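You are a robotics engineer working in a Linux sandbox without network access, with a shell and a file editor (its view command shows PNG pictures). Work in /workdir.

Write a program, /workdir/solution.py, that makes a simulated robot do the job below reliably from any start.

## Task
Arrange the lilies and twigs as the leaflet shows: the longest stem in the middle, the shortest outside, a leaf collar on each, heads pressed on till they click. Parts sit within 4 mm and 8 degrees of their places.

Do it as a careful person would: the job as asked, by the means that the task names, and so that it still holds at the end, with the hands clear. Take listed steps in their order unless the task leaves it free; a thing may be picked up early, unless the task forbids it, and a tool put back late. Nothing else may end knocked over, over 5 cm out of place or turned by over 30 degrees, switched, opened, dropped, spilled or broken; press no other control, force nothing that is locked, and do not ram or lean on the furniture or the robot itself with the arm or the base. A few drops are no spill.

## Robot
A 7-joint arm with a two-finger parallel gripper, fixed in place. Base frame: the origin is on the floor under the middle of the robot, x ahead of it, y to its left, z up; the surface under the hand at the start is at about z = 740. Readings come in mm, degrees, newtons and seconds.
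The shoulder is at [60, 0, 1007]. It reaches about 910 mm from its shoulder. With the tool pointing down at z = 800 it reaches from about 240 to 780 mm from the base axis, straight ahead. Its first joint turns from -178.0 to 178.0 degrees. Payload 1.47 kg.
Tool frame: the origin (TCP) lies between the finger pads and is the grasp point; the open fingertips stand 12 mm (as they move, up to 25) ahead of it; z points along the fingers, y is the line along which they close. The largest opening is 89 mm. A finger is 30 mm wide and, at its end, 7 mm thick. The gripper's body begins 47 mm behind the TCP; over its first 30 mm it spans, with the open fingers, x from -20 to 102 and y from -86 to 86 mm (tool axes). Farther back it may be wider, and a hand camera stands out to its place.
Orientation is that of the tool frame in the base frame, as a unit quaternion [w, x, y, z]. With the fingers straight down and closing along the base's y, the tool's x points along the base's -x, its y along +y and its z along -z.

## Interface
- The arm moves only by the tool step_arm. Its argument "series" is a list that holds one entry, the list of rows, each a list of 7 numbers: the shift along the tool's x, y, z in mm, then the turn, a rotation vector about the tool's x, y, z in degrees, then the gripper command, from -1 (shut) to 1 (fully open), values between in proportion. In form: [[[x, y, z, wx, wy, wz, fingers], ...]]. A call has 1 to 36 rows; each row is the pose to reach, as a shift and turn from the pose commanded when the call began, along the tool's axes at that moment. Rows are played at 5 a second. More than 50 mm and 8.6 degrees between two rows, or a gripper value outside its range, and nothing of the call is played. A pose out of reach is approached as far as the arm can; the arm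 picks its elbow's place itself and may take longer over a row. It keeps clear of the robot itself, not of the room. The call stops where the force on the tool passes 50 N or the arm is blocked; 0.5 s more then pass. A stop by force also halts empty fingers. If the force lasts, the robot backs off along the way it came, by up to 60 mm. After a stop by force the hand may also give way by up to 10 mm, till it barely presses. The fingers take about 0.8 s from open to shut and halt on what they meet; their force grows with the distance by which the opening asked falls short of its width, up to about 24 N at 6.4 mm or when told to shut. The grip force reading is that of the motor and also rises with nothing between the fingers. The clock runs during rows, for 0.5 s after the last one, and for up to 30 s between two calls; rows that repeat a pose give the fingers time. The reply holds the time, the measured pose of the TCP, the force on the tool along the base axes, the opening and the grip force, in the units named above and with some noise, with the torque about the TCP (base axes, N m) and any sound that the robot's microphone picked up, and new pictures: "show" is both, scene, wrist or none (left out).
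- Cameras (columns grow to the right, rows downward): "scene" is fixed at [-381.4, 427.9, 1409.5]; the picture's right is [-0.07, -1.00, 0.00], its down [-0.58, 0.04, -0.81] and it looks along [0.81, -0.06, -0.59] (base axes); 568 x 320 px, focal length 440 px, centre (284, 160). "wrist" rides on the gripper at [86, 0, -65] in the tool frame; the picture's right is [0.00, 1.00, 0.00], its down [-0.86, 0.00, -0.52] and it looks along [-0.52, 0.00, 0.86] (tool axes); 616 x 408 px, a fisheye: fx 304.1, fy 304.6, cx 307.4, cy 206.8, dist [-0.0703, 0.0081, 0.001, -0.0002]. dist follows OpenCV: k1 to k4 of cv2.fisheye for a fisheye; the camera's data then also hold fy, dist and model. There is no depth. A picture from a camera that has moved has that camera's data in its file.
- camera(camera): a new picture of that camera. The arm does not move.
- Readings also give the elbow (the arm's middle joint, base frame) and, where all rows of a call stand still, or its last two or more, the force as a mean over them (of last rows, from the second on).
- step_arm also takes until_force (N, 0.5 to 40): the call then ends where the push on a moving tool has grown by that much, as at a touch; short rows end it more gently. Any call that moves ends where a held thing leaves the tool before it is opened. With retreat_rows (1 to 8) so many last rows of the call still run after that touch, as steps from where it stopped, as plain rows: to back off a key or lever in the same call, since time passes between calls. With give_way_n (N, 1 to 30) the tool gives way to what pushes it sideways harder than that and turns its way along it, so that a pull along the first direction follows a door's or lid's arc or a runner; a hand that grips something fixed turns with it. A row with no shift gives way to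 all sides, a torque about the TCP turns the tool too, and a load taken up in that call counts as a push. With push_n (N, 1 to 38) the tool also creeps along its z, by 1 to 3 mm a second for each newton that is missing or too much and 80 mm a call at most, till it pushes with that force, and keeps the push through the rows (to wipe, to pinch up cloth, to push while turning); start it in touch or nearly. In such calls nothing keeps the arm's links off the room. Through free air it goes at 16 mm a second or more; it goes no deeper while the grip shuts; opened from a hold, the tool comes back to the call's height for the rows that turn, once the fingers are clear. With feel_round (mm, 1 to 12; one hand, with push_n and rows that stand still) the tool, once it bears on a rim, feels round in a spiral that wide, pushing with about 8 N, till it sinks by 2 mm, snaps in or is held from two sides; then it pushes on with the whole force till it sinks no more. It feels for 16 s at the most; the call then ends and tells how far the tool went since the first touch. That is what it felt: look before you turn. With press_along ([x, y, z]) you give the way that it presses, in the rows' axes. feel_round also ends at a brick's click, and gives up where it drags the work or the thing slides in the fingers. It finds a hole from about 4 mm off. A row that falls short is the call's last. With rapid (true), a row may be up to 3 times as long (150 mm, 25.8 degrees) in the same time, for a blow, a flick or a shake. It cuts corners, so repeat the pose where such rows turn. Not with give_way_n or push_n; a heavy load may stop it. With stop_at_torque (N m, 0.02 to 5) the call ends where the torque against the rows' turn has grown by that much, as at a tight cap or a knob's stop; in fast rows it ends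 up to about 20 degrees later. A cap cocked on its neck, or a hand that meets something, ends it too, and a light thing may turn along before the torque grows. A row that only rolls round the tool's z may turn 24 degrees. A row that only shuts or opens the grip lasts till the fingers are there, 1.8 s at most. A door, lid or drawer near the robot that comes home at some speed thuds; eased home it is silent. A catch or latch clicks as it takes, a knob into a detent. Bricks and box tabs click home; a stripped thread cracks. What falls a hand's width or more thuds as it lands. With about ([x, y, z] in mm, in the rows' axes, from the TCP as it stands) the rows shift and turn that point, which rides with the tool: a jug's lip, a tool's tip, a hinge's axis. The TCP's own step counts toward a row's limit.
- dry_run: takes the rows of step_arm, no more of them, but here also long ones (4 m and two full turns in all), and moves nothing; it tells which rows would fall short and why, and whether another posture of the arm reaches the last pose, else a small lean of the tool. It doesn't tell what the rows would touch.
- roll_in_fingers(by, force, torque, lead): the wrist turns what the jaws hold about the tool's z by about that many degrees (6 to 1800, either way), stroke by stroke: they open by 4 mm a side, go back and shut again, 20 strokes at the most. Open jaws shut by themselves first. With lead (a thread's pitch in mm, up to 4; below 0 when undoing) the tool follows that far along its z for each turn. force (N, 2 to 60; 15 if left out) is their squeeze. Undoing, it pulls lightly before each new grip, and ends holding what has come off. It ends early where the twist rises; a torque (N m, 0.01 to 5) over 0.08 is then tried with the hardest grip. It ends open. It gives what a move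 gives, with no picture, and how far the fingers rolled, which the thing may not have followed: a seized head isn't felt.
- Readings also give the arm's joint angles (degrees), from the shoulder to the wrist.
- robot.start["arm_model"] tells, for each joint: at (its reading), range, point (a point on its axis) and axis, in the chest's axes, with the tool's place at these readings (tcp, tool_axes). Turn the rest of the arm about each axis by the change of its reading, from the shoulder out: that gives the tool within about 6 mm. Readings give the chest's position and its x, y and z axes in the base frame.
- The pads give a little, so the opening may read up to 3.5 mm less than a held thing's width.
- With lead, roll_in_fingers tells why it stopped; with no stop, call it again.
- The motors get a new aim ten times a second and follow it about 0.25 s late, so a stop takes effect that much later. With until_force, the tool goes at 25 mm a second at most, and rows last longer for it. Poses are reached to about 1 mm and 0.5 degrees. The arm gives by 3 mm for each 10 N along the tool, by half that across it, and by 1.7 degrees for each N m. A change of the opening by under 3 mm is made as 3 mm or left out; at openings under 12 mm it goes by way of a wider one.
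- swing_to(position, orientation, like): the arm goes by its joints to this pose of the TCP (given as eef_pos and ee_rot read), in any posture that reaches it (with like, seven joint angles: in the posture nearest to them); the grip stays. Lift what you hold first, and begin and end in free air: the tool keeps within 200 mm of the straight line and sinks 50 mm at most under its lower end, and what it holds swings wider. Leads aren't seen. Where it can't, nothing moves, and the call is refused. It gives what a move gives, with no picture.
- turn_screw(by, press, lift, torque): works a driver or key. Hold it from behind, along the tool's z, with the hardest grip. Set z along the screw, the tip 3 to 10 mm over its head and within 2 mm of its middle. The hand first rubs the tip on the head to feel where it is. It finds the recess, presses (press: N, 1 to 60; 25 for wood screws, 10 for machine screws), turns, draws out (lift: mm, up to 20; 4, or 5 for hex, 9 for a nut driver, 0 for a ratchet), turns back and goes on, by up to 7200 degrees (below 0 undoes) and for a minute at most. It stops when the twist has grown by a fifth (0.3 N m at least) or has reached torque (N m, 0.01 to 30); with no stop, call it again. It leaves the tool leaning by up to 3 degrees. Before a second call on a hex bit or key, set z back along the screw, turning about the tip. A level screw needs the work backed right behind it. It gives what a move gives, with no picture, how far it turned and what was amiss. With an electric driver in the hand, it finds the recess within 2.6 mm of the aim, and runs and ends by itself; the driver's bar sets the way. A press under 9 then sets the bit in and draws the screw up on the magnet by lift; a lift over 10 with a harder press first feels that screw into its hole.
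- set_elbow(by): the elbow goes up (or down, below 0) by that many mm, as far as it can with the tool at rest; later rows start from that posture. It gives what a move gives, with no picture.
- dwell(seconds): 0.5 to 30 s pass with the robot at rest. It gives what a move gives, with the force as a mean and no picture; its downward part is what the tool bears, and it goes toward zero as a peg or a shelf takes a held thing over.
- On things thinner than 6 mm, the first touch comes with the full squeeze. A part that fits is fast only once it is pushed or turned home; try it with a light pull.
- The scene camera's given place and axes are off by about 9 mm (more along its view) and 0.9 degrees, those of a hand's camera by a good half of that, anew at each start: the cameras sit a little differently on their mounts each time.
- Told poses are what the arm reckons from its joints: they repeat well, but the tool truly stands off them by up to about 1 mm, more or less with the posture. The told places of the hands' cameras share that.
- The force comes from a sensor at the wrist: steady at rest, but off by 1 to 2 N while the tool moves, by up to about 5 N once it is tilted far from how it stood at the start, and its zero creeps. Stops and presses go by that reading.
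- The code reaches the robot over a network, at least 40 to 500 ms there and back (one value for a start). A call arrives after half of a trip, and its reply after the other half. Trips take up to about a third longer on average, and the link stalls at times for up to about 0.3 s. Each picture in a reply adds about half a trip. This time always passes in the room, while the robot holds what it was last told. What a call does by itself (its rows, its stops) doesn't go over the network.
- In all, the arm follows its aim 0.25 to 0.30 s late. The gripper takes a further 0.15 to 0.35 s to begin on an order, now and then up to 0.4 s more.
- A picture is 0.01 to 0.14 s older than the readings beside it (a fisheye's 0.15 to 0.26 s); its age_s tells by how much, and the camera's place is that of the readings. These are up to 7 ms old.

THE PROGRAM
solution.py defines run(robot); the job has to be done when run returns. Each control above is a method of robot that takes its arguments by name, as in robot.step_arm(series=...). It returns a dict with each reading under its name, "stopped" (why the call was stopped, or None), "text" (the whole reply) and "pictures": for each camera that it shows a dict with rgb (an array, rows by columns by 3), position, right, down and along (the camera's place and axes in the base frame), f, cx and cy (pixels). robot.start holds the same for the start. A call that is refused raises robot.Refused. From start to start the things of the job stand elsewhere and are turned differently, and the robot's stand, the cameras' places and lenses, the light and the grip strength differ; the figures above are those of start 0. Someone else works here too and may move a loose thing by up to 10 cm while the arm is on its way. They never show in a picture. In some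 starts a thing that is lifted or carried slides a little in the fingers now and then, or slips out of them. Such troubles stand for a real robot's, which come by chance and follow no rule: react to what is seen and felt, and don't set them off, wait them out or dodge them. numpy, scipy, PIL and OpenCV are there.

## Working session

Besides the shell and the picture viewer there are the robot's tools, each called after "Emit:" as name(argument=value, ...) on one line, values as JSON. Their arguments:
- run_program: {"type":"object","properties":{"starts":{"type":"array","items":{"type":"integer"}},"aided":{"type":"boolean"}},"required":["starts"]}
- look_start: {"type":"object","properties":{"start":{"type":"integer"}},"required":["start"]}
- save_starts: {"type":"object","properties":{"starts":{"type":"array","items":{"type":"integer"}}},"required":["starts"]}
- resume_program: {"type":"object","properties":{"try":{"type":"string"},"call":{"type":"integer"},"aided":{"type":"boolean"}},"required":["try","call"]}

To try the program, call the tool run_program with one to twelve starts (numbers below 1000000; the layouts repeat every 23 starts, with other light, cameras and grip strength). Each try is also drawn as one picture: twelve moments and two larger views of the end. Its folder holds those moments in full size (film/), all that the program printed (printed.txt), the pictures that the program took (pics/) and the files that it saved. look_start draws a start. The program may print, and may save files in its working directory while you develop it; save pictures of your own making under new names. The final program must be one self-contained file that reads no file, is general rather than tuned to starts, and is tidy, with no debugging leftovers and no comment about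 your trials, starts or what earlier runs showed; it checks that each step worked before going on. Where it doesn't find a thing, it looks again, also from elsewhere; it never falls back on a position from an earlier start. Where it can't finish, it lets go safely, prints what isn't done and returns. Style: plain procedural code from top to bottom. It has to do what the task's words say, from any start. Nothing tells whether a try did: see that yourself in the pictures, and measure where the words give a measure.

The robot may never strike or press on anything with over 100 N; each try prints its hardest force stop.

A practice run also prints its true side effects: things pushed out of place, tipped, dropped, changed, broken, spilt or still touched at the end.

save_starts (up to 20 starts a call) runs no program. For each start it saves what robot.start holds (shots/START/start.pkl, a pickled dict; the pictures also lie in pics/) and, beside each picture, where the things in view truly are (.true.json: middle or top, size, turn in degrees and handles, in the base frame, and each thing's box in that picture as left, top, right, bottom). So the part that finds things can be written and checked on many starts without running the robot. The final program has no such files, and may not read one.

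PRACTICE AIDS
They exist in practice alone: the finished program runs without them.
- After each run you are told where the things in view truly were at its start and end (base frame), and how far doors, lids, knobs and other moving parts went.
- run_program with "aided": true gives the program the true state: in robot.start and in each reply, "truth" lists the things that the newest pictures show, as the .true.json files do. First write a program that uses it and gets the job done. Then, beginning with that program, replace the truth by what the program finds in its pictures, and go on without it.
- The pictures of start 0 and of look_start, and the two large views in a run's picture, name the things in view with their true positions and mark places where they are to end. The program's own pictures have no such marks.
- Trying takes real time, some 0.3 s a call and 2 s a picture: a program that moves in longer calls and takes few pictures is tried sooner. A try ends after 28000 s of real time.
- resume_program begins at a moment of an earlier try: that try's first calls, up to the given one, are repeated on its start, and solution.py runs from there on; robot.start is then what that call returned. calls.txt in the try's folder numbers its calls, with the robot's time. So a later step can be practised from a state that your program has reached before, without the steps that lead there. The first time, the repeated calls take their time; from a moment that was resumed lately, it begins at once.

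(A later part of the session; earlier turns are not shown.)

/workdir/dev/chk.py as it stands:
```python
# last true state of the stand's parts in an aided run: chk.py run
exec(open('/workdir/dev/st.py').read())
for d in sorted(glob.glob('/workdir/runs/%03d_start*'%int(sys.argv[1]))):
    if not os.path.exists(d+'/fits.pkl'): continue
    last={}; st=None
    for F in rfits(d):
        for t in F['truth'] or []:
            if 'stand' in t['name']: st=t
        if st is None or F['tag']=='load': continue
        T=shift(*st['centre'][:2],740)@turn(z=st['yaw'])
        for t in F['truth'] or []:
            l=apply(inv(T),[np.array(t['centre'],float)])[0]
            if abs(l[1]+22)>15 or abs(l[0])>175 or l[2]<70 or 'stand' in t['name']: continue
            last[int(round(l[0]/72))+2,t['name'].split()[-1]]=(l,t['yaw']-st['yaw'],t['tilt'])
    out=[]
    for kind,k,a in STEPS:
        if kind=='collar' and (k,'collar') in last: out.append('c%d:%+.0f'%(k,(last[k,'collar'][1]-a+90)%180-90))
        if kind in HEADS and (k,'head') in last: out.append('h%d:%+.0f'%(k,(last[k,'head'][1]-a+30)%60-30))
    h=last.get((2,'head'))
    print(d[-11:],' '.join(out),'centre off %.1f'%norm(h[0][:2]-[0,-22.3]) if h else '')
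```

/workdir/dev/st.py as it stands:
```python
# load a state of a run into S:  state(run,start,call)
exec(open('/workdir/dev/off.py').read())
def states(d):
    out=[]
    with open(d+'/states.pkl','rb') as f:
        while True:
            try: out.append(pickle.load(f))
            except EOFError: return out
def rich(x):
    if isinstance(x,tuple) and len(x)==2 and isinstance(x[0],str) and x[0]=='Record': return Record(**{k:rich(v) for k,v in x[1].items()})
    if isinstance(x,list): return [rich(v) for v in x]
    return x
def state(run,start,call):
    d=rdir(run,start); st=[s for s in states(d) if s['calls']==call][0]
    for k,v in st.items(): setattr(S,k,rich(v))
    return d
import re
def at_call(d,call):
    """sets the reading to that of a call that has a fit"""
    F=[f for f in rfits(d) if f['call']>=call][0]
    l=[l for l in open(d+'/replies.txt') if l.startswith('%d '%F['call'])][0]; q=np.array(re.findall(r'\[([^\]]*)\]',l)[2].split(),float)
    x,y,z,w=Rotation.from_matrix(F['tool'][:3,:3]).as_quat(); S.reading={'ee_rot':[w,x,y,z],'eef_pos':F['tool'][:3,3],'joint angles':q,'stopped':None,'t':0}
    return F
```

Emit:
run_program(starts=[73,117,118,125,131,136], aided=true)

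```text
start 73: the program ran to its end; ended at 1882 s after 630 calls; force stops 0; side effects: none; picture: runs/034_start73/film.png
truly, at the start (base frame, mm): wooden flower stand middle [437.0, -43.0, 773.0], turned -90.0 degrees; short green stem middle [320.0, 370.0, 796.0], turned -105.0 degrees; green leaf collar middle [326.0, -177.0, 755.0], turned 159.0 degrees; medium green stem middle [378.0, 355.0, 808.0], turned -105.0 degrees; green leaf collar middle [403.0, -517.0, 755.0], turned -15.0 degrees; long green stem middle [363.0, 297.0, 821.0], turned -105.0 degrees; green leaf collar middle [527.0, -86.0, 755.0], turned -95.0 degrees; medium green stem middle [290.0, 254.0, 808.0], turned -105.0 degrees; green leaf collar middle [319.0, -440.0, 767.0], turned 16.0 degrees; short green stem middle [305.0, 312.0, 796.0], turned -105.0 degrees; green leaf collar middle [588.0, -289.0, 755.0], turned 97.0 degrees; brown willow twig middle [447.0, 319.0, 852.0], turned -105.0 degrees; brown willow twig middle [425.0, 232.0, 852.0], turned -105.0 degrees; brown willow twig middle [524.0, 299.0, 852.0], turned -105.0 degrees; brown willow twig middle [502.0, 212.0, 852.0], turned -105.0 degrees; white lily head middle [223.0, -101.0, 753.0], turned 54.0 degrees
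truly, at the end (base frame, mm): wooden flower stand middle [437.0, -43.0, 773.0], turned -90.0 degrees; green leaf collar middle [415.0, -43.0, 891.0], turned -10.0 degrees; medium green stem middle [414.0, 28.0, 840.0], turned -149.0 degrees; green leaf collar middle [415.0, -186.0, 840.0], turned -147.0 degrees; long green stem middle [415.0, -43.0, 853.0], turned -149.0 degrees; green leaf collar middle [414.0, 99.0, 840.0], turned 146.0 degrees; medium green stem middle [416.0, -115.0, 840.0], turned -147.0 degrees; green leaf collar middle [415.0, -119.0, 866.0], turned 157.0 degrees; green leaf collar middle [415.0, 32.0, 866.0], turned -154.0 degrees; brown willow twig middle [482.0, -3.0, 883.0], turned 124.0 degrees; brown willow twig middle [481.0, -160.0, 882.0], turned 112.0 degrees; brown willow twig middle [482.0, -83.0, 883.0], turned 124.0 degrees; brown willow twig middle [481.0, 74.0, 882.0], turned -101.0 degrees; white lily head middle [414.0, -42.0, 947.0], turned 88.0 degrees; yellow lily head middle [414.0, 39.0, 921.0], turned -89.0 degrees; white lily head middle [415.0, -198.0, 895.0], turned -92.0 degrees
All twigs, stems, collars and heads are in place.

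start 117: the program ran to its end; ended at 2381 s after 736 calls; force stops 0; side effects: none; picture: runs/034_start117/film.png
truly, at the start (base frame, mm): wooden flower stand middle [527.0, 343.0, 773.0], turned 164.0 degrees; short green stem middle [98.0, 500.0, 796.0], turned -68.0 degrees; green leaf collar middle [444.0, 187.0, 755.0], turned 164.0 degrees; medium green stem middle [154.0, 522.0, 808.0], turned -68.0 degrees; green leaf collar middle [614.0, -114.0, 749.0], turned 67.0 degrees; long green stem middle [176.0, 466.0, 821.0], turned -68.0 degrees; green leaf collar middle [608.0, -71.0, 767.0], turned 19.0 degrees; medium green stem middle [142.0, 388.0, 808.0], turned -68.0 degrees; green leaf collar middle [435.0, 66.0, 755.0], turned -38.0 degrees; short green stem middle [120.0, 444.0, 796.0], turned -68.0 degrees; green leaf collar middle [858.0, 152.0, 755.0], turned -78.0 degrees; brown willow twig middle [231.0, 534.0, 852.0], turned -69.0 degrees; brown willow twig middle [264.0, 450.0, 852.0], turned -69.0 degrees; brown willow twig middle [304.0, 563.0, 852.0], turned -69.0 degrees; brown willow twig middle [338.0, 480.0, 852.0], turned -69.0 degrees; white lily head middle [887.0, -19.0, 755.0], turned -119.0 degrees
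truly, at the end (base frame, mm): wooden flower stand middle [527.0, 343.0, 773.0], turned 164.0 degrees; green leaf collar middle [670.0, 324.0, 840.0], turned 44.0 degrees; medium green stem middle [602.0, 344.0, 840.0], turned -95.0 degrees; green leaf collar middle [533.0, 365.0, 891.0], turned 64.0 degrees; long green stem middle [533.0, 365.0, 853.0], turned -84.0 degrees; green leaf collar middle [606.0, 343.0, 866.0], turned -85.0 degrees; green leaf collar middle [397.0, 404.0, 840.0], turned 113.0 degrees; green leaf collar middle [461.0, 385.0, 866.0], turned -130.0 degrees; brown willow twig middle [627.0, 267.0, 882.0], turned 153.0 degrees; brown willow twig middle [476.0, 311.0, 883.0], turned 3.0 degrees; brown willow twig middle [553.0, 288.0, 883.0], turned 152.0 degrees; brown willow twig middle [403.0, 334.0, 882.0], turned 4.0 degrees; white lily head middle [533.0, 364.0, 947.0], turned -136.0 degrees; yellow lily head middle [454.0, 387.0, 921.0], turned -137.0 degrees; white lily head middle [385.0, 408.0, 895.0], turned 101.0 degrees; yellow lily head middle [613.0, 340.0, 921.0], turned -76.0 degrees
All twigs, stems, collars and heads are in place.

start 118: the program ran to its end; ended at 1932 s after 662 calls; force stops 0; side effects: none; picture: runs/034_start118/film.png
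truly, at the start (base frame, mm): wooden flower stand middle [457.0, 412.0, 773.0], turned 137.0 degrees; short green stem middle [72.0, 514.0, 796.0], turned -39.0 degrees; green leaf collar middle [277.0, 223.0, 755.0], turned -177.0 degrees; medium green stem middle [109.0, 561.0, 808.0], turned -39.0 degrees; green leaf collar middle [595.0, 401.0, 755.0], turned 133.0 degrees; long green stem middle [156.0, 523.0, 821.0], turned -39.0 degrees; green leaf collar middle [472.0, 237.0, 755.0], turned 174.0 degrees; medium green stem middle [165.0, 439.0, 808.0], turned -39.0 degrees; green leaf collar middle [642.0, 175.0, 767.0], turned -39.0 degrees; short green stem middle [119.0, 476.0, 796.0], turned -39.0 degrees; green leaf collar middle [532.0, 96.0, 767.0], turned 163.0 degrees; brown willow twig middle [170.0, 609.0, 852.0], turned -39.0 degrees; brown willow twig middle [241.0, 553.0, 852.0], turned -39.0 degrees; brown willow twig middle [220.0, 671.0, 852.0], turned -39.0 degrees; brown willow twig middle [290.0, 615.0, 852.0], turned -39.0 degrees; white lily head middle [852.0, 26.0, 755.0], turned 135.0 degrees
truly, at the end (base frame, mm): wooden flower stand middle [457.0, 412.0, 773.0], turned 137.0 degrees; short green stem middle [574.0, 334.0, 827.0], turned -78.0 degrees; green leaf collar middle [417.0, 480.0, 866.0], turned -159.0 degrees; medium green stem middle [420.0, 478.0, 840.0], turned -54.0 degrees; green leaf collar middle [577.0, 331.0, 840.0], turned -164.0 degrees; long green stem middle [472.0, 428.0, 853.0], turned -67.0 degrees; green leaf collar middle [369.0, 525.0, 840.0], turned -102.0 degrees; medium green stem middle [525.0, 379.0, 840.0], turned -80.0 degrees; green leaf collar middle [528.0, 376.0, 866.0], turned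 72.0 degrees; short green stem middle [371.0, 523.0, 827.0], turned -54.0 degrees; green leaf collar middle [472.0, 428.0, 891.0], turned -144.0 degrees; brown willow twig middle [456.0, 352.0, 883.0], turned 11.0 degrees; brown willow twig middle [513.0, 300.0, 882.0], turned -8.0 degrees; brown willow twig middle [342.0, 460.0, 882.0], turned 156.0 degrees; brown willow twig middle [398.0, 406.0, 883.0], turned 7.0 degrees; white lily head middle [472.0, 428.0, 947.0], turned -162.0 degrees
All twigs, stems, collars and heads are in place.

start 125: the program ran to its end; ended at 1670 s after 597 calls; force stops 0; side effects: none; picture: runs/034_start125/film.png
truly, at the start (base frame, mm): wooden flower stand middle [449.0, 233.0, 773.0], turned 167.0 degrees; short green stem middle [421.0, 576.0, 796.0], turned -104.0 degrees; green leaf collar middle [526.0, -145.0, 767.0], turned 119.0 degrees; medium green stem middle [479.0, 562.0, 808.0], turned -104.0 degrees; green leaf collar middle [611.0, 86.0, 755.0], turned -145.0 degrees; long green stem middle [465.0, 504.0, 821.0], turned -104.0 degrees; green leaf collar middle [529.0, -29.0, 767.0], turned -105.0 degrees; medium green stem middle [392.0, 460.0, 808.0], turned -104.0 degrees; green leaf collar middle [441.0, -1.0, 767.0], turned -125.0 degrees; short green stem middle [407.0, 518.0, 796.0], turned -104.0 degrees; green leaf collar middle [468.0, 111.0, 755.0], turned -14.0 degrees; brown willow twig middle [549.0, 528.0, 852.0], turned -104.0 degrees; brown willow twig middle [528.0, 441.0, 852.0], turned -104.0 degrees; brown willow twig middle [626.0, 510.0, 852.0], turned -104.0 degrees; brown willow twig middle [605.0, 422.0, 852.0], turned -104.0 degrees; white lily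 head middle [526.0, -272.0, 756.0], turned 128.0 degrees
truly, at the end (base frame, mm): wooden flower stand middle [449.0, 233.0, 773.0], turned 167.0 degrees; short green stem middle [589.0, 224.0, 827.0], turned -114.0 degrees; green leaf collar middle [593.0, 223.0, 840.0], turned -139.0 degrees; medium green stem middle [384.0, 272.0, 840.0], turned 123.0 degrees; green leaf collar middle [316.0, 287.0, 840.0], turned 110.0 degrees; long green stem middle [454.0, 258.0, 853.0], turned -90.0 degrees; green leaf collar middle [528.0, 238.0, 866.0], turned -76.0 degrees; medium green stem middle [524.0, 239.0, 840.0], turned -115.0 degrees; green leaf collar middle [380.0, 272.0, 866.0], turned -128.0 degrees; green leaf collar middle [454.0, 260.0, 891.0], turned 65.0 degrees; brown willow twig middle [400.0, 199.0, 883.0], turned 165.0 degrees; brown willow twig middle [553.0, 164.0, 882.0], turned 156.0 degrees; brown willow twig middle [325.0, 217.0, 882.0], turned 22.0 degrees; brown willow twig middle [477.0, 181.0, 883.0], turned -6.0 degrees; white lily head middle [305.0, 290.0, 895.0], turned 50.0 degrees; yellow lily head middle [535.0, 236.0, 921.0], turned 168.0 degrees
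All twigs, stems, collars and heads are in place.

start 131: the program ran to its end; ended at 1866 s after 658 calls; force stops 0; side effects: none; picture: runs/034_start131/film.png
truly, at the start (base frame, mm): wooden flower stand middle [421.0, 399.0, 773.0], turned 142.0 degrees; short green stem middle [104.0, 561.0, 796.0], turned -41.0 degrees; green leaf collar middle [480.0, 111.0, 755.0], turned -97.0 degrees; medium green stem middle [143.0, 607.0, 808.0], turned -41.0 degrees; green leaf collar middle [309.0, 199.0, 755.0], turned 108.0 degrees; long green stem middle [188.0, 567.0, 821.0], turned -41.0 degrees; green leaf collar middle [590.0, 154.0, 767.0], turned 116.0 degrees; medium green stem middle [194.0, 483.0, 808.0], turned -41.0 degrees; green leaf collar middle [355.0, 281.0, 755.0], turned 63.0 degrees; short green stem middle [149.0, 522.0, 796.0], turned -41.0 degrees; green leaf collar middle [614.0, 402.0, 755.0], turned 126.0 degrees; brown willow twig middle [206.0, 653.0, 852.0], turned -41.0 degrees; brown willow twig middle [274.0, 594.0, 852.0], turned -41.0 degrees; brown willow twig middle [258.0, 713.0, 852.0], turned -41.0 degrees; brown willow twig middle [326.0, 654.0, 852.0], turned -41.0 degrees; white lily head middle [583.0, -116.0, 754.0], turned 31.0 degrees
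truly, at the end (base frame, mm): wooden flower stand middle [421.0, 399.0, 773.0], turned 142.0 degrees; short green stem middle [326.0, 502.0, 827.0], turned -66.0 degrees; green leaf collar middle [323.0, 504.0, 840.0], turned 84.0 degrees; medium green stem middle [379.0, 461.0, 840.0], turned -70.0 degrees; green leaf collar middle [435.0, 416.0, 891.0], turned 39.0 degrees; long green stem middle [435.0, 417.0, 853.0], turned -65.0 degrees; green leaf collar middle [547.0, 328.0, 840.0], turned -160.0 degrees; medium green stem middle [492.0, 372.0, 840.0], turned -72.0 degrees; green leaf collar middle [376.0, 464.0, 866.0], turned 24.0 degrees; short green stem middle [544.0, 331.0, 827.0], turned -80.0 degrees; green leaf collar middle [495.0, 369.0, 866.0], turned -105.0 degrees; brown willow twig middle [425.0, 339.0, 883.0], turned -5.0 degrees; brown willow twig middle [486.0, 292.0, 882.0], turned -20.0 degrees; brown willow twig middle [302.0, 437.0, 882.0], turned 157.0 degrees; brown willow twig middle [363.0, 388.0, 883.0], turned 175.0 degrees; white lily head middle [435.0, 416.0, 947.0], turned -96.0 degrees
All twigs, stems, collars and heads are in place.

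start 136: the program ran to its end; ended at 3670 s after 1304 calls; force stops 0; side effects: none; picture: runs/034_start136/film.png
truly, at the start (base frame, mm): wooden flower stand middle [293.0, 441.0, 773.0], turned -42.0 degrees; short green stem middle [-31.0, 590.0, 796.0], turned -33.0 degrees; green leaf collar middle [221.0, 315.0, 755.0], turned 122.0 degrees; medium green stem middle [2.0, 640.0, 808.0], turned -33.0 degrees; green leaf collar middle [412.0, 162.0, 767.0], turned -60.0 degrees; long green stem middle [52.0, 607.0, 821.0], turned -33.0 degrees; green leaf collar middle [500.0, 223.0, 767.0], turned 144.0 degrees; medium green stem middle [69.0, 524.0, 808.0], turned -33.0 degrees; green leaf collar middle [452.0, 57.0, 747.0], turned 119.0 degrees; short green stem middle [19.0, 557.0, 796.0], turned -33.0 degrees; green leaf collar middle [605.0, 419.0, 755.0], turned 139.0 degrees; brown willow twig middle [57.0, 695.0, 852.0], turned -33.0 degrees; brown willow twig middle [133.0, 645.0, 852.0], turned -33.0 degrees; brown willow twig middle [101.0, 761.0, 852.0], turned -33.0 degrees; brown willow twig middle [176.0, 712.0, 852.0], turned -33.0 degrees; white lily head middle [325.0, 297.0, 755.0], turned -85.0 degrees
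truly, at the end (base frame, mm): wooden flower stand middle [293.0, 441.0, 773.0], turned -42.0 degrees; short green stem middle [-32.0, 590.0, 796.0], turned -33.0 degrees; green leaf collar middle [221.0, 315.0, 755.0], turned 122.0 degrees; medium green stem middle [349.0, 370.0, 781.0], turned -138.0 degrees; green leaf collar middle [412.0, 162.0, 767.0], turned -60.0 degrees; long green stem middle [278.0, 424.0, 853.0], turned -75.0 degrees; green leaf collar middle [500.0, 223.0, 767.0], turned 144.0 degrees; medium green stem middle [225.0, 472.0, 840.0], turned -14.0 degrees; green leaf collar middle [452.0, 57.0, 747.0], turned 119.0 degrees; short green stem middle [18.0, 557.0, 796.0], turned -33.0 degrees; green leaf collar middle [605.0, 419.0, 755.0], turned 139.0 degrees; brown willow twig middle [293.0, 501.0, 883.0], turned 34.0 degrees; brown willow twig middle [236.0, 552.0, 882.0], turned -31.0 degrees; brown willow twig middle [318.0, 716.0, 746.0], turned -147.0 degrees; brown willow twig middle [353.0, 446.0, 883.0], turned -105.0 degrees; white lily head middle [601.0, -40.0, 755.0], turned 112.0 degrees
Giving up: no twig can be taken as it lies.
Not done: the twig at socket 9.
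Not done: the medium stem at socket 4.
Not done: the short stem at socket 1.
Not done: the short stem at socket 5.
Not done: the leaf collar at socket 1.
Not done: the leaf collar at socket 5.
Not done: the leaf collar at socket 2.
Not done: the leaf collar at socket 4.
Not done: the leaf collar at socket 3.
Not done: the white head at socket 1.
Not done: the white head at socket 5.
Not done: the yellow head at socket 2.
Not done: the yellow head at socket 4.
Not done: the white head at socket 3.
```

```bash
cd /workdir; for s in 73 117 118 125 131; do echo "## $s"; ./sm 34 $s | grep -E "TROUB|!" | cut -c1-220 | head -20; done; python dev/chk.py 34; echo; ./sm 34 136 | cut -c1-260 | head -70
```

```text
## 73
s0 #82  GONE-white f !the white head has been moved 
s18 #561  !the white head cannot be taken as it lies 
## 117
s18 #652  f f !the white head is not where it was 
## 118
## 125
s18 #501  g55.9 e e e e e e !the white head does not go in 
s18 #541  e !the head did not click 
## 131
s14 #404  g48.5 !the fingers did not close on the white head as planned 
s18 #559  !the white head cannot be taken as it lies 
s18 #567  f f g47.5 !the fingers did not close on the white head as planned 
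s18 #579  g47.9 !the fingers did not close on the white head as planned 
34_start117 c0:+5 c4:+4 c1:-4 c3:+1 c2:+0 h0:+1 h4:-2 h1:+0 h3:-1 h2:+0 centre off 0.5
34_start118 c0:+4 c4:-4 c1:+0 c3:-1 c2:-1 h2:+1 centre off 0.4
34_start125 c0:-1 c4:-2 c1:+2 c3:+0 c2:-2 h4:+3 
34_start131 c0:+3 c4:-3 c1:-2 c3:-3 c2:-3 h1:+1 h3:-2 h2:+2 centre off 0.6
34_start136  
034_start73 c0:+1 c4:-2 c1:+1 c3:+2 c2:+0 h2:-2 centre off 1.2

world call 27 t 82.2 mount [14
s0 #27  g30.1 !the fingers did not close on the white head as planned 
s1 #63  g6.7 e e e e e e e e e e e e
s2 #127  g6.7 [141 stopped in row 8: the held thing left the tool; the commanded pose is now the measured] !the twig slipped out of the fingers 
s2 #141  f f f f f f f g6.7 e e e e e e !a twig is not in its place 
s2 #196  f GONE-white f f f f f [216 stopped in row 2: the held thing left the tool; the commanded pose is now the measured] g0.0 !the fingers did not close on the twig as planned 
s2 #217  f f f g6.1 e
s3 #253  U g5.6
s3 #285  g6.1 e e e
s6 #372  g6.1 e [394 None ['heard: thud']] !a medium stem is not in its place 
s6 #403  U f g6.7 e e e e e e e f f f f f f g8.8 e U g14.4 !no medium stem can be taken as it lies 
s2 #517  f g6.4 e
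s6 #576  g6.7 e e e e e U g6.7 e e e e e e e !no medium stem can be taken as it lies 
s2 #661  f g6.7 e
s3 #689  g6.7 e e e e e e e e e e e e e !a twig is not in its place 
s3 #758  f f f f f f f f f GONE-twig f !the twig has been moved 
s3 #774  f f !the twig is not where it was 
s3 #788  f f f f f f f f f f f f f f f f f f U f f f f f f f f g56.0 GONE-twig f f f f f f f f f !the twig has been moved 
s3 #856  f f g5.1 !the arm did not get where it was sent 
s3 #883  !the arm did not get where it was sent 
s3 #885  !the arm did not get where it was sent 
s3 #887  !the arm did not get where it was sent 
s3 #889  !the arm did not get where it was sent 
s3 #891  U U U U !there is no free way to the next place 
s3 #892  !the arm did not get where it was sent 
s3 #894  !the arm did not get where it was sent 
s3 #896  !the arm did not get where it was sent 
s3 #898  !the arm did not get where it was sent 
s3 #900  !the arm did not get where it was sent 
s3 #902  U U U !there is no free way to the next place 
s3 #903  U
s3 #920  g6.1 [940 stopped in row 9: the held thing left the tool; the commanded pose is now the measured] !the twig slipped out of the fingers 
s3 #940  f f f f f f f f g6.1 U e
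s6 #989  g6.7 e e e e f f f f g6.7 e e g6.7 e e e e e !no medium stem can be taken as it lies 
s1 #1101  f g6.4 e
s6 #1175  g6.7 e e U g6.7 e !no medium stem can be taken as it lies 
s2 #1234  f g6.4 e
s3 #1264  g7.2 [1281 stopped in row 12: the held thing left the tool; the commanded pose is now the measur] !the twig slipped out of the fingers 
s3 #1281  f !no twig can be taken as it lies 
```

```bash
cd /workdir && W=175 ./lg 34 136 0 0 | head -30;  W=175 ./lg 34 136 1 1 | head -40; W=175 ./lg 34 136 2 2 | head -60
```

```text
=== step 0 [('twig', 5, 0)] call 27 t 82 real 223
plan white [324.1 298.6 756.6] n 2 (([61.5, 49.6, 45. , 0. , 4. ]), '91+27', ([26.7, -2.1, -7.1, 146.3, 53.2, 50.4, -12.8]))
 fit part white #32 p16 d [-1.7 -1.8 2.1 1.5 2.5 -0.6] score 0.70 ERR [1.3 -2.2 1.6] tilt 72/72 yaw 39/-85.0
plan white [325.1 295.5 756.2] n 1 (([61.5, 49.6, 45. , 0. , 5. ]), '101+27', ([24.2, 0.2, -7.1, 144.2, 52.3, 54.2, -12.8]))
 fit part white #35 p17 d [0.6 -0.9 -0.2 -0.9 -0.7 0. ] score 0.69 ERR [1.2 -2.4 1.1] tilt 71/72 yaw 38/-85.0
plan white [324.9 295.3 755.7] n 1 (([61.5, 49.6, 45. , 0. , 5. ]), '96+27', ([25.5, -0.6, -7.6, 144.6, 51.9, 53.2, -12.5]))
gap 30.1 49.6 [1.5 -8.1 -5.4 0.8 0.1 -0.5]
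TROUBLE the fingers did not close on the white head as planned 
=== step 0 [('twig', 5, 0)] call 39 t 142 real 250
plan twig [101.4 760.5 850.7] n 2 (([165. , 6.7, -24. , -0. , 0. ]), '57+6', ([68.6, 36.9, 30.4, 73.2, -31. , 53. , -145.9]))
plan twig [176.2 711.5 850.7] n 1 (([182. , 6.7, -24. , -0. , 0. ]), '36+7', ([90.1, 39.7, -1. , 57.8, -21. , 72.8, -108.6]))
plan twig [57.4 694.5 850.7] n 1 (([165. , 6.7, -24. , -0. , 0. ]), '48+6', ([97.9, 23.8, -2.1, 87.2, -18.2, 52. , -125.7]))
plan twig [132.4 645.6 850.7] n 1 (([182. , 6.7, 0. , 0. , 0. ]), '12+8', ([82.3, 39.3, -0.1, 52.3, 2.1, 88. , 76.9]))
 fit part twig #44 p19 d [1.2 0.2 0. 0.3 -0.7 2. ] score 0.77 ERR [-0.9 0.3 0.5] tilt 1/1 yaw -34/-33.0
plan twig [132.1 645.3 850.7] n 1 (([182. , 6.7, 0. , 0. , 0. ]), '15+11', ([82.8, 39.4, -0. , 52.2, 1.3, 88.1, 75.5]))
 fit part twig #47 p20 d [0.2 -0. 0. -0. -0.1 0.1] score 0.76 ERR [-0.9 0.2 0.5] tilt 1/1 yaw -34/-33.0
plan twig [132.1 645.2 850.8] n 1 (([182. , 6.7, 0. , 0. , 0. ]), '12+11', ([82.9, 39.4, -0. , 52. , 1.2, 88.2, 75.4]))
gap 6.4 6.7 [-0.2 -0.7 -0.3 0.5 -0.3 0.1]
 fit load twig #54 p22 d [-0.3 -0.2 0.5 -1.9 -0.4 -0.8] score 0.75 0.75 ERR [-0.3 -1.3 1. ] tilt 12/12 yaw -27/-27.0
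 fit stand stand #54 p22 d [-0.1 0.4 0. 0. 0. 0. ] score 0.35 0.35 1.88 
 fit load twig #57 p24 d [-0.4 -0.1 0.3 0.1 0.2 1.7] score 0.72 0.72 ERR [-0.9 -1.2 1. ] tilt 10/10 yaw -25/-26.0
 fit stand stand #57 p24 d [-0.2 -0. 0. 0. 0. -0. ] score 0.35 0.35 3.76 
 socket 5 [0.3 0.5 -0.1] 0.30 0.98
engage [-0.4 0. ] True height -0.3 of 27.5 [-0.6, -0.2, 3.6]
 fit stand stand #63 p26 d [0.1 -0.7 0. 0. 0. 0. ] score 0.32 0.32 2.00 
 fit placed5 twig #63 p26 d [0.3 -0.3 0. -2.2 -1.6 0. ] score 0.55 1.00 ERR [0.1 -0.3 0.4] tilt 13/13 yaw -26/-29.0
=== step 1 [('twig', 6, 0)] call 63 t 207 real 313
plan twig [101.4 760.5 850.7] n 2 (([165. , 6.7, -24. , -0. , 0. ]), '57+10', ([68.6, 36.9, 30.4, 73.2, -31. , 53. , -145.9]))
plan twig [176.2 711.5 850.7] n 1 (([182. , 6.7, -24. , -0. , 0. ]), '36+10', ([90.1, 39.7, -1. , 57.8, -21. , 72.8, -108.6]))
plan twig [57.4 694.5 850.7] n 1 (([165. , 6.7, -24. , -0. , 0. ]), '48+10', ([97.9, 23.8, -2.1, 87.2, -18.2, 52. , -125.7]))
 fit part twig #67 p28 d [1.2 1.5 0. -0.1 -0.5 -32.3] score 0.70 ERR [1.3 1.2 0.5] tilt 1/1 yaw -51/-33.0
plan twig [177.2 713.2 850.7] n 1 (([165. , 6.7, -24. , -0. , 0. ]), '75+6', ([89.5, 34.7, -1.8, 69.5, -19.8, 62.6, -117.5]))
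 fit part twig #70 p29 d [0.4 -0.3 0. -0.1 -0.2 32.5] score 0.70 ERR [1. 1.1 0.5] tilt 1/1 yaw -18/-33.0
plan twig [177. 713.1 850.8] n 1 (([182. , 6.7, -24. , -0. , 0. ]), '64+7', ([90.3, 41.4, -1. , 55. , -21.3, 74.4, -109. ]))
 fit part twig #73 p30 d [-0.3 -0.1 0. -0.1 0.2 -20.3] score 0.68 ERR [1.2 1. 0.5] tilt 1/1 yaw -39/-33.0
plan twig [177.1 713. 850.8] n 1 (([165. , 6.7, -24. , -0. , 0. ]), '78+6', ([87.9, 29.9, -2.1, 78.1, -16.6, 54.5, -131.1]))
 fit part twig #76 p31 d [-0.3 0. -0. 0.1 -0. -8. ] score 0.69 ERR [0.9 1.1 0.5] tilt 1/1 yaw -47/-33.0
plan twig [176.8 713.2 850.8] n 1 (([165. , 6.7, -24. , -0. , 0. ]), '57+6', ([89. , 32.9, -2. , 72.7, -18.9, 59.8, -121.9]))
gap 6.7 6.7 [-0.2 -0.6 -0.3 0.5 0.1 -0.1]
 fit load twig #85 p33 d [0.5 -0.3 0.3 -1.1 -0.3 -0.1] score 0.67 0.67 ERR [-0.6 -0.3 0.4] tilt 9/10 yaw 62/62.0
 fit stand stand #85 p33 d [1.2 -0.2 0. 0. 0. -0.1] score 0.31 0.31 1.02 
 fit load twig #88 p35 d [-0.3 0.1 0. -0.1 -0.5 -1.4] score 0.55 0.54 ERR [-0.6 -0.1 0.7] tilt 8/9 yaw 61/62.0
 fit stand stand #88 p35 d [0.1 -0.2 0. 0. 0. 0. ] score 0.31 0.31 2.07 
 socket 6 [0.3 0.4 -0.1] 0.32 1.00
engage [-0.4 0. ] False height 28.0 of 27.5 [0.0, 0.0, 0.4]
engage [-2. 0.] False height 27.9 of 27.5 [0.2, -0.2, 0.6]
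engage [1.2 0. ] False height 28.3 of 27.5 [0.0, -0.2, 0.7]
engage [-1.2 1.4] False height 28.1 of 27.5 [0.1, -0.6, 0.9]
engage [-1.2 -1.4] False height 28.0 of 27.5 [-0.1, 0.0, 0.5]
engage [0.4 1.4] False height 28.1 of 27.5 [0.1, -0.2, 0.8]
engage [0.4 -1.4] False height 27.9 of 27.5 [0.0, -0.4, 0.3]
engage [-2.8 1.4] False height 27.9 of 27.5 [0.0, -0.4, 0.8]
engage [-2.8 -1.4] False height 28.0 of 27.5 [0.2, 0.2, 0.6]
engage [2. 1.4] False height 27.9 of 27.5 [-0.1, -0.5, 0.0]
engage [2. -1.4] False height 26.8 of 27.5 [0.1, -0.7, -0.3]
engage [-3.6 0. ] True height -0.2 of 27.5 [-1.1, 0.7, 2.5]
 fit stand stand #127 p37 d [-0.3 -0.5 0. 0. 0. -0. ] score 0.28 0.28 1.39 
 fit placed6 twig #127 p37 d [-0.4 -0.2 0. -1.3 2.1 0. ] score 0.53 0.63 ERR [-0.4 0.1 0.2] tilt 10/10 yaw 63/63.0
=== step 1 [('twig', 6, 0)] call 1101 t 3137 real 2464
 found medium False [347.7 375.3 786. ] 0.80 [0.3 -1. -0. ]
plan medium [348.8 369.4 780.6] n 0 None
plan twig [70. 524.4 850.7] n 2 (([182. , 6.7, 12. , 0. , 0. ]), '21+4', ([90.2, -2.7, 0.3, 114.3, -3.6, 57.5, 20.9]))
plan twig [133.6 646.6 851.3] n 1 (([182. , 6.7, -24. , -0. , 0. ]), '36+14', ([94.2, 33.3, 0.1, 65.9, -22.5, 80.2, -87.2]))
plan twig [53.7 605.9 852.2] n 1 (([182. , 6.7, 12. , 0. , 0. ]), '21+4', ([91.9, 11.8, -0.1, 96.7, -3.3, 59.6, 22.3]))
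 fit part twig #1108 p331 d [0.6 0.7 0.1 1. 1.2 -4.3] score 0.69 ERR [-0. -0.3 0.5] tilt 2/2 yaw 26/32.0
plan twig [72.9 524.7 850.8] n 1 (([182. , 6.7, 12. , 0. , 0. ]), '30+2', ([89.2, -2.7, 0.2, 114.3, -2.6, 57.4, 23.9]))
=== step 2 [('twig', 7, 0)] call 127 t 337 real 396
plan twig [101.4 760.5 850.7] n 2 (([165. , 6.7, -24. , -0. , 0. ]), '57+7', ([68.6, 36.9, 30.4, 73.2, -31. , 53. , -145.9]))
plan twig [57.4 694.5 850.7] n 1 (([165. , 6.7, -24. , -0. , 0. ]), '48+7', ([97.9, 23.8, -2.1, 87.2, -18.2, 52. , -125.7]))
 fit part twig #132 p39 d [0.8 2.7 0. -0.1 -0.7 8.9] score 0.72 ERR [0.5 2.1 0.5] tilt 1/1 yaw -24/-33.0
plan twig [58.5 697.1 850.8] n 1 (([165. , 6.7, -24. , -0. , 0. ]), '60+6', ([96.4, 22.3, -2. , 90. , -15.6, 48.1, -136.7]))
 fit part twig #135 p40 d [-0.1 -0.8 -0. -0.1 -0.3 1.4] score 0.67 ERR [-0.3 1.7 0.5] tilt 1/1 yaw -22/-33.0
plan twig [57.7 696.7 850.8] n 1 (([165. , 6.7, -24. , -0. , 0. ]), '50+6', ([96.4, 22.1, -1.9, 90.4, -15.3, 47.8, -138.3]))
gap 6.7 6.7 [-0. -0.5 0.7 0.3 0.1 -0.3]
 call 141 stopped in row 8: the held thing left the tool; the commanded pose is now the measured one []
TROUBLE the twig slipped out of the fingers 
=== step 2 [('twig', 7, 0)] call 141 t 377 real 420
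 found twig True [89.9 753.7 811. ] 0.37 [-0. -0. 1.]
 found twig True [122.9 759.7 811. ] 0.39 [0. -0.1 1. ]
 found twig True [137.9 759.7 811. ] 0.29 [0. -0. 1.]
 found twig True [62.9 594.7 811. ] 0.33 [0. -0. 1.]
 found twig False [230.9 774.7 745. ] 0.58 [-1. -0.1 0.3]
 found twig False [245.9 774.7 745. ] 0.58 [-1. -0.1 0.3]
 found twig False [155.9 765.7 745. ] 0.56 [1. 0.1 -0.2]
plan twig [101.4 760.5 850.7] n 2 (([165. , 6.7, -24. , -0. , 0. ]), '57+6', ([68.6, 36.9, 30.4, 73.2, -31. , 53. , -145.9]))
plan twig [187.6 768.6 760.1] n 0 None
 fit part twig #150 p44 d [-0.9 2.4 -0.1 -0.6 -1.5 -5.9] score 0.71 ERR [-0.3 1.9 0.5] tilt 0/0 yaw -19/-33.0
plan twig [98.7 764.9 850.8] n 1 (([165. , 6.7, -24. , -0. , 0. ]), '66+6', ([82.1, 38.2, 14.2, 66.7, -23.5, 56.3, -143.3]))
 fit part twig #153 p45 d [0. -0.6 -0. -0.2 0. -1.8] score 0.72 ERR [-0.3 1.7 0.5] tilt 0/0 yaw -21/-33.0
plan twig [98.7 764.7 850.8] n 1 (([165. , 6.7, -24. , -0. , 0. ]), '53+6', ([82.6, 38.9, 14. , 65.1, -24. , 57.7, -141.4]))
gap 6.7 6.7 [-0.2 -1. 0.3 0.6 -0.3 -0.2]
 fit load twig #164 p47 d [0.8 -0.5 0.7 -0.8 -0.6 3.2] score 0.65 0.67 ERR [-2.1 0.3 0.9] tilt 8/8 yaw 66/62.0
 fit stand stand #164 p47 d [1. -0.2 0. 0. 0. -0. ] score 0.26 0.26 1.35 
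 fit load twig #167 p49 d [1. -0.2 0.1 0. -0.3 -2. ] score 0.69 0.69 ERR [-0.7 -0.4 0.7] tilt 7/7 yaw 60/59.0
 fit stand stand #167 p49 d [-0. -0.2 0. 0. 0. 0. ] score 0.26 0.26 2.77 
 socket 7 [0.3 0.3 -0.1] 0.32 1.00
engage [-1.7 0. ] False height 27.9 of 27.5 [0.4, -0.5, 0.8]
engage [-3.3 0. ] False height 28.0 of 27.5 [0.3, -0.4, 0.6]
engage [-0.1 0. ] False height 28.0 of 27.5 [-0.1, -0.2, 0.6]
engage [-2.5 1.4] False height 28.0 of 27.5 [0.5, -0.2, 1.0]
engage [-2.5 -1.4] False height 27.8 of 27.5 [0.2, -0.4, 0.7]
engage [-0.9 1.4] True height -0.6 of 27.5 [2.0, -0.8, 0.1]
 fit stand stand #188 p51 d [0. -0.1 0. 0. 0. -0. ] score 0.25 0.25 1.83 
 fit placed7 twig #188 p51 d [-0.2 0.3 0. 1.1 1.3 -0. ] score 0.14 0.73 ERR [61.1 -56.3 0.4] tilt 9/10 yaw 63/63.0
 fit placed7 twig #196 p55 d [-0.5 -0. 0. 2.2 1.2 -0. ] score 0.12 1.00 ERR [62.9 -57.9 0.2] tilt 10/10 yaw 63/63.0
TROUBLE a twig is not in its place 
=== step 2 [('twig', 7, 0)] call 196 t 526 real 527
 found twig False [460.3 577.4 745. ] 0.57 [0.5 0.8 -0.2]
plan twig [419. 513.6 765.1] n 3 (([49., 6., 80., 0., 0.]), '29+71', ([55.3, 60. , -0. , 41.7, -0.7, 101. , -1.8]))
gone white [465.5 502.6 755.8]
 found white False [481. 470.6 758. ] 0.75 [0.3 0.9 0.3]
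 fit part twig #210 p63 d [3.4 -0.7 263.8 99.7 -148.5 -2.6] score 0.47 ERR [28.5 42.2 -8.8] tilt 79/101 yaw 146/-26.0
 found twig False [437. 540.6 745. ] 0.53 [0.5 0.8 -0.2]
 found twig False [401. 498.6 745. ] 0.48 [0.5 0.8 -0.2]
 found twig False [392. 486.6 745. ] 0.46 [-0.5 -0.8 0.1]
plan twig [448.5 557.6 752.8] n 3 (([49., 6., -62., 0., 2.]), '152+55', ([55. , 43.2, 0.2, 82.3, 0.7, 37.2, -2.4]))
 fit part twig #213 p64 d [-0.1 -1.9 -0.3 -0.7 0. -3.3] score 0.46 ERR [28.8 42.5 -8.4] tilt 80/101 yaw 146/-26.0
 found twig False [454.5 569.6 745. ] 0.53 [0.5 0.8 -0.2]
plan twig [448.7 557.9 753.3] n 1 (([49., 6., -62., 0., 2.]), '118+50', ([55. , 42.8, 0.2, 83.5, 0.7, 35.7, -2.3]))
 call 216 stopped in row 2: the held thing left the tool; the commanded pose is now the measured one []
gap 0.0 6 [3. 0.3 -4.1 0.2 0.1 -0.3]
TROUBLE the fingers did not close on the twig as planned 
=== step 2 [('twig', 7, 0)] call 217 t 620 real 629
plan twig [187.6 768.6 760.1] n 0 None
plan twig [448.7 557.9 753.3] n 1 (([49., 6., 62., 0., 2.]), '134+16', ([24.2, 52.7, 44. , 80.7, -46.5, 45.3, -157.1]))
 fit part twig #228 p70 d [-52.9 25.7 248. -113.1 127.5 -26.3] score 0.50 ERR [0.1 1. -0.5] tilt 90/91 yaw -18/-16.0
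```

View /workdir/runs/034_start136/film.png

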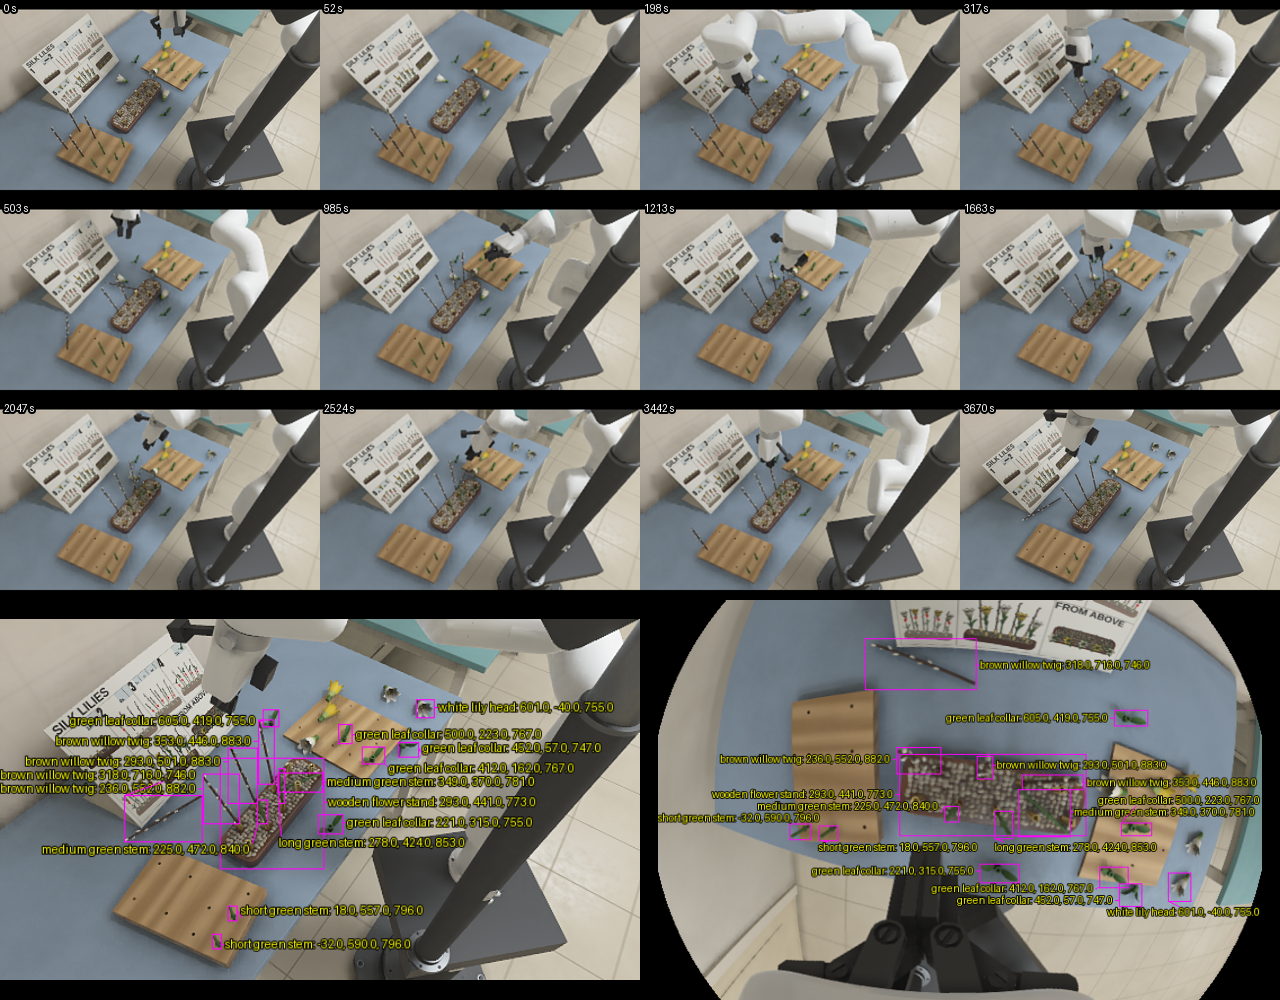

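```bash
cd /workdir && cat dev/sf.py; cat dev/t35.py; python dev/sf.py 34 136 88:load:150 167:load:150; sed -n 165,190p runs/034_start136/replies.txt | cut -c1-150
```

```text
# sf.py run start call:tag ... -> v/sf.png
exec(open('/workdir/dev/off.py').read())
d=rdir(int(sys.argv[1]),sys.argv[2]); FS=rfits(d); ims=[]
for a in sys.argv[3:]:
    c,tag,*rest=a.split(':'); F=[f for f in FS if f['call']==int(c) and f['tag'].startswith(tag)][0]
    V=rviews(d,F,tag=='load'); size=float(rest[0]) if rest else 60
    kind=F['kind']
    for v in V[-int(rest[1]) if len(rest)>1 else -3:]:
        if kind=='socket': ims.append(draw(v,[('stand',F['fixtures']['stand'])],point_of(F['after'],z=27),size,400))
        else: ims.append(draw(v,[(kind,F['after'])],None,size,400))
while len(ims)%3 and len(ims)>3: ims.append(ims[0]*0)
cv2.imwrite('/workdir/v/sf.png',np.vstack([np.hstack(ims[i:i+3]) for i in range(0,len(ims),3)]))
# true in-hand changes of all kinds
exec(open('/workdir/dev/st.py').read())
C={'twig':106.5,'collar':15.3,'white':31.5,'yellow':31.5}
n=0
for d in sorted(glob.glob('/workdir/runs/0[23]*_start*')):
    if not os.path.exists(d+'/fits.pkl') or int(d.split('/')[-1][:3])<21: continue
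    prev=None; shown=None
    for F in rfits(d):
        if F['tag']=='part': prev=None; shown=None
        if F['tag']!='load' or not F['truth']: continue
        if prev is None: prev=F['before']; n+=1
        k=F['kind']; z=C.get(k) or STEM_LENGTH[k]/2
        T=[t for t in F['truth'] if k in t['name']]
        if not T: continue
        t=min(T,key=lambda t:norm(t['centre']-point_of(F['tool']@F['before'],z=z)))
        c=apply(inv(F['tool']),[t['centre']])[0]; e=c-point_of(prev,z=z)
        dt=t['tilt']-np.degrees(np.arccos(np.clip((F['tool']@prev)[2,2],-1,1)))
        if norm(e)>40: continue
        if (norm(e)>3.3 or abs(dt)>5) and (shown is None or norm(e-shown)>2):
            shown=e; D=inv(F['pivot'])@inv(prev)@F['after']@F['pivot']
            print(d[-11:],F['call'],k,'true',e.round(0),'dtilt %.0f'%dt,'left',(c-point_of(F['after'],z=z)).round(0),'fit',vec6(D).round(0),np.round(F['score'],2),'down',(-F['tool'][2,:3]).round(1))
print(n)
164 454.6 [393.8, 473.5, 1031.4] [0.4, -0.3, 0.0] 6.7 28.0 [36. 31. 13. 68. 20. 93. 82.] None []
165 456.8 [375.9, 446.1, 1034.5] [0.4, -0.5, -0.3] 6.7 27.8 [33. 21. 12. 82. 23. 87. 80.] None []
166 458.4 [360.3, 429.3, 1006.3] [0.3, -0.3, 0.0] 6.7 27.6 [33. 17. 12. 92. 24. 83. 78.] None []
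167 461.3 [384.1, 461.2, 1002.3] [0.3, -0.5, 0.0] 6.7 27.7 [34. 24. 12. 82. 22. 84. 80.] None []
168 464.9 [370.3, 446.6, 996.3] [0.4, -0.2, 0.1] 6.7 27.4 [34. 22. 13. 87. 23. 83. 77.] None []
169 466.9 [369.5, 446.0, 990.0] [0.4, -0.5, 0.8] 6.7 27.3 [34. 22. 13. 88. 23. 82. 76.] stopped in row 7: the force on the tool changed by as much as 
170 468.1 [369.9, 446.6, 996.9] [0.3, -0.2, -0.2] 6.7 28.0 [34. 21. 13. 87. 23. 83. 77.] None []
171 469.2 [368.4, 447.1, 996.8] [0.3, -0.2, -0.1] 6.7 27.5 [33. 21. 13. 88. 23. 82. 77.] None []
172 471.2 [367.8, 447.4, 990.2] [0.3, -0.4, 0.6] 6.7 27.5 [33. 21. 13. 89. 23. 82. 76.] stopped in row 7: the force on the tool changed by as much as 
173 472.4 [367.8, 447.3, 996.9] [0.4, -0.2, 0.0] 6.7 27.7 [34. 22. 13. 87. 23. 83. 77.] None []
174 473.5 [372.2, 445.4, 996.9] [0.2, -0.3, -0.1] 6.7 28.1 [33. 22. 13. 87. 23. 84. 77.] None []
175 475.5 [371.3, 445.4, 989.9] [-0.1, -0.2, 0.6] 6.7 28.3 [33. 22. 13. 88. 23. 82. 76.] stopped in row 7: the force on the tool changed by as much as
176 476.7 [370.9, 445.5, 996.9] [0.4, -0.2, -0.3] 6.7 26.8 [33. 21. 13. 87. 23. 83. 77.] None []
177 477.8 [370.0, 447.7, 996.8] [0.4, -0.2, -0.1] 6.7 27.5 [33. 21. 13. 87. 23. 83. 76.] None []
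178 479.8 [369.3, 448.0, 990.0] [0.5, -0.2, 1.0] 6.7 27.2 [33. 22. 13. 88. 23. 82. 76.] stopped in row 7: the force on the tool changed by as much as 
179 481.0 [370.1, 448.3, 996.8] [0.3, -0.2, -0.1] 6.7 27.7 [34. 22. 13. 87. 23. 83. 77.] None []
180 482.1 [368.7, 445.4, 996.7] [0.3, -0.3, 0.0] 6.7 27.6 [33. 21. 13. 88. 23. 83. 77.] None []
181 484.1 [368.0, 446.0, 990.0] [0.2, -0.4, 0.7] 6.7 27.0 [33. 21. 13. 89. 23. 82. 76.] stopped in row 7: the force on the tool changed by as much as 
182 485.2 [367.8, 445.4, 996.9] [0.3, -0.5, 0.0] 6.7 27.3 [33. 21. 13. 88. 23. 83. 77.] None []
183 486.3 [371.4, 447.4, 995.9] [0.2, -0.4, 0.0] 6.7 27.7 [33. 21. 13. 87. 23. 82. 77.] None []
184 490.8 [367.4, 444.7, 961.5] [2.0, -0.8, 0.1] 6.7 27.0 [33. 22. 13. 92. 23. 78. 74.] None []
185 492.7 [366.4, 444.8, 961.2] [0.3, -0.3, -0.1] 30.1 0.0 [33. 22. 13. 92. 23. 78. 74.] None []
186 496.2 [395.9, 431.8, 1017.1] [0.1, -0.3, -0.1] 30.1 0.1 [31. 24. 12. 81. 22. 89. 76.] None []
187 497.7 [378.3, 405.7, 1020.7] [0.3, -0.3, 0.4] 30.1 0.1 [30. 17. 12. 89. 23. 87. 74.] None []
188 499.6 [413.9, 458.2, 1013.7] [0.1, -0.3, 0.0] 30.1 0.1 [33. 31. 13. 71. 21. 91. 78.] None []
189 503.1 [413.2, 458.2, 1103.8] [0.2, -0.5, 0.3] 30.1 0.0 [ 34.  36.  13.  48.  20. 107.  86.] None []
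```

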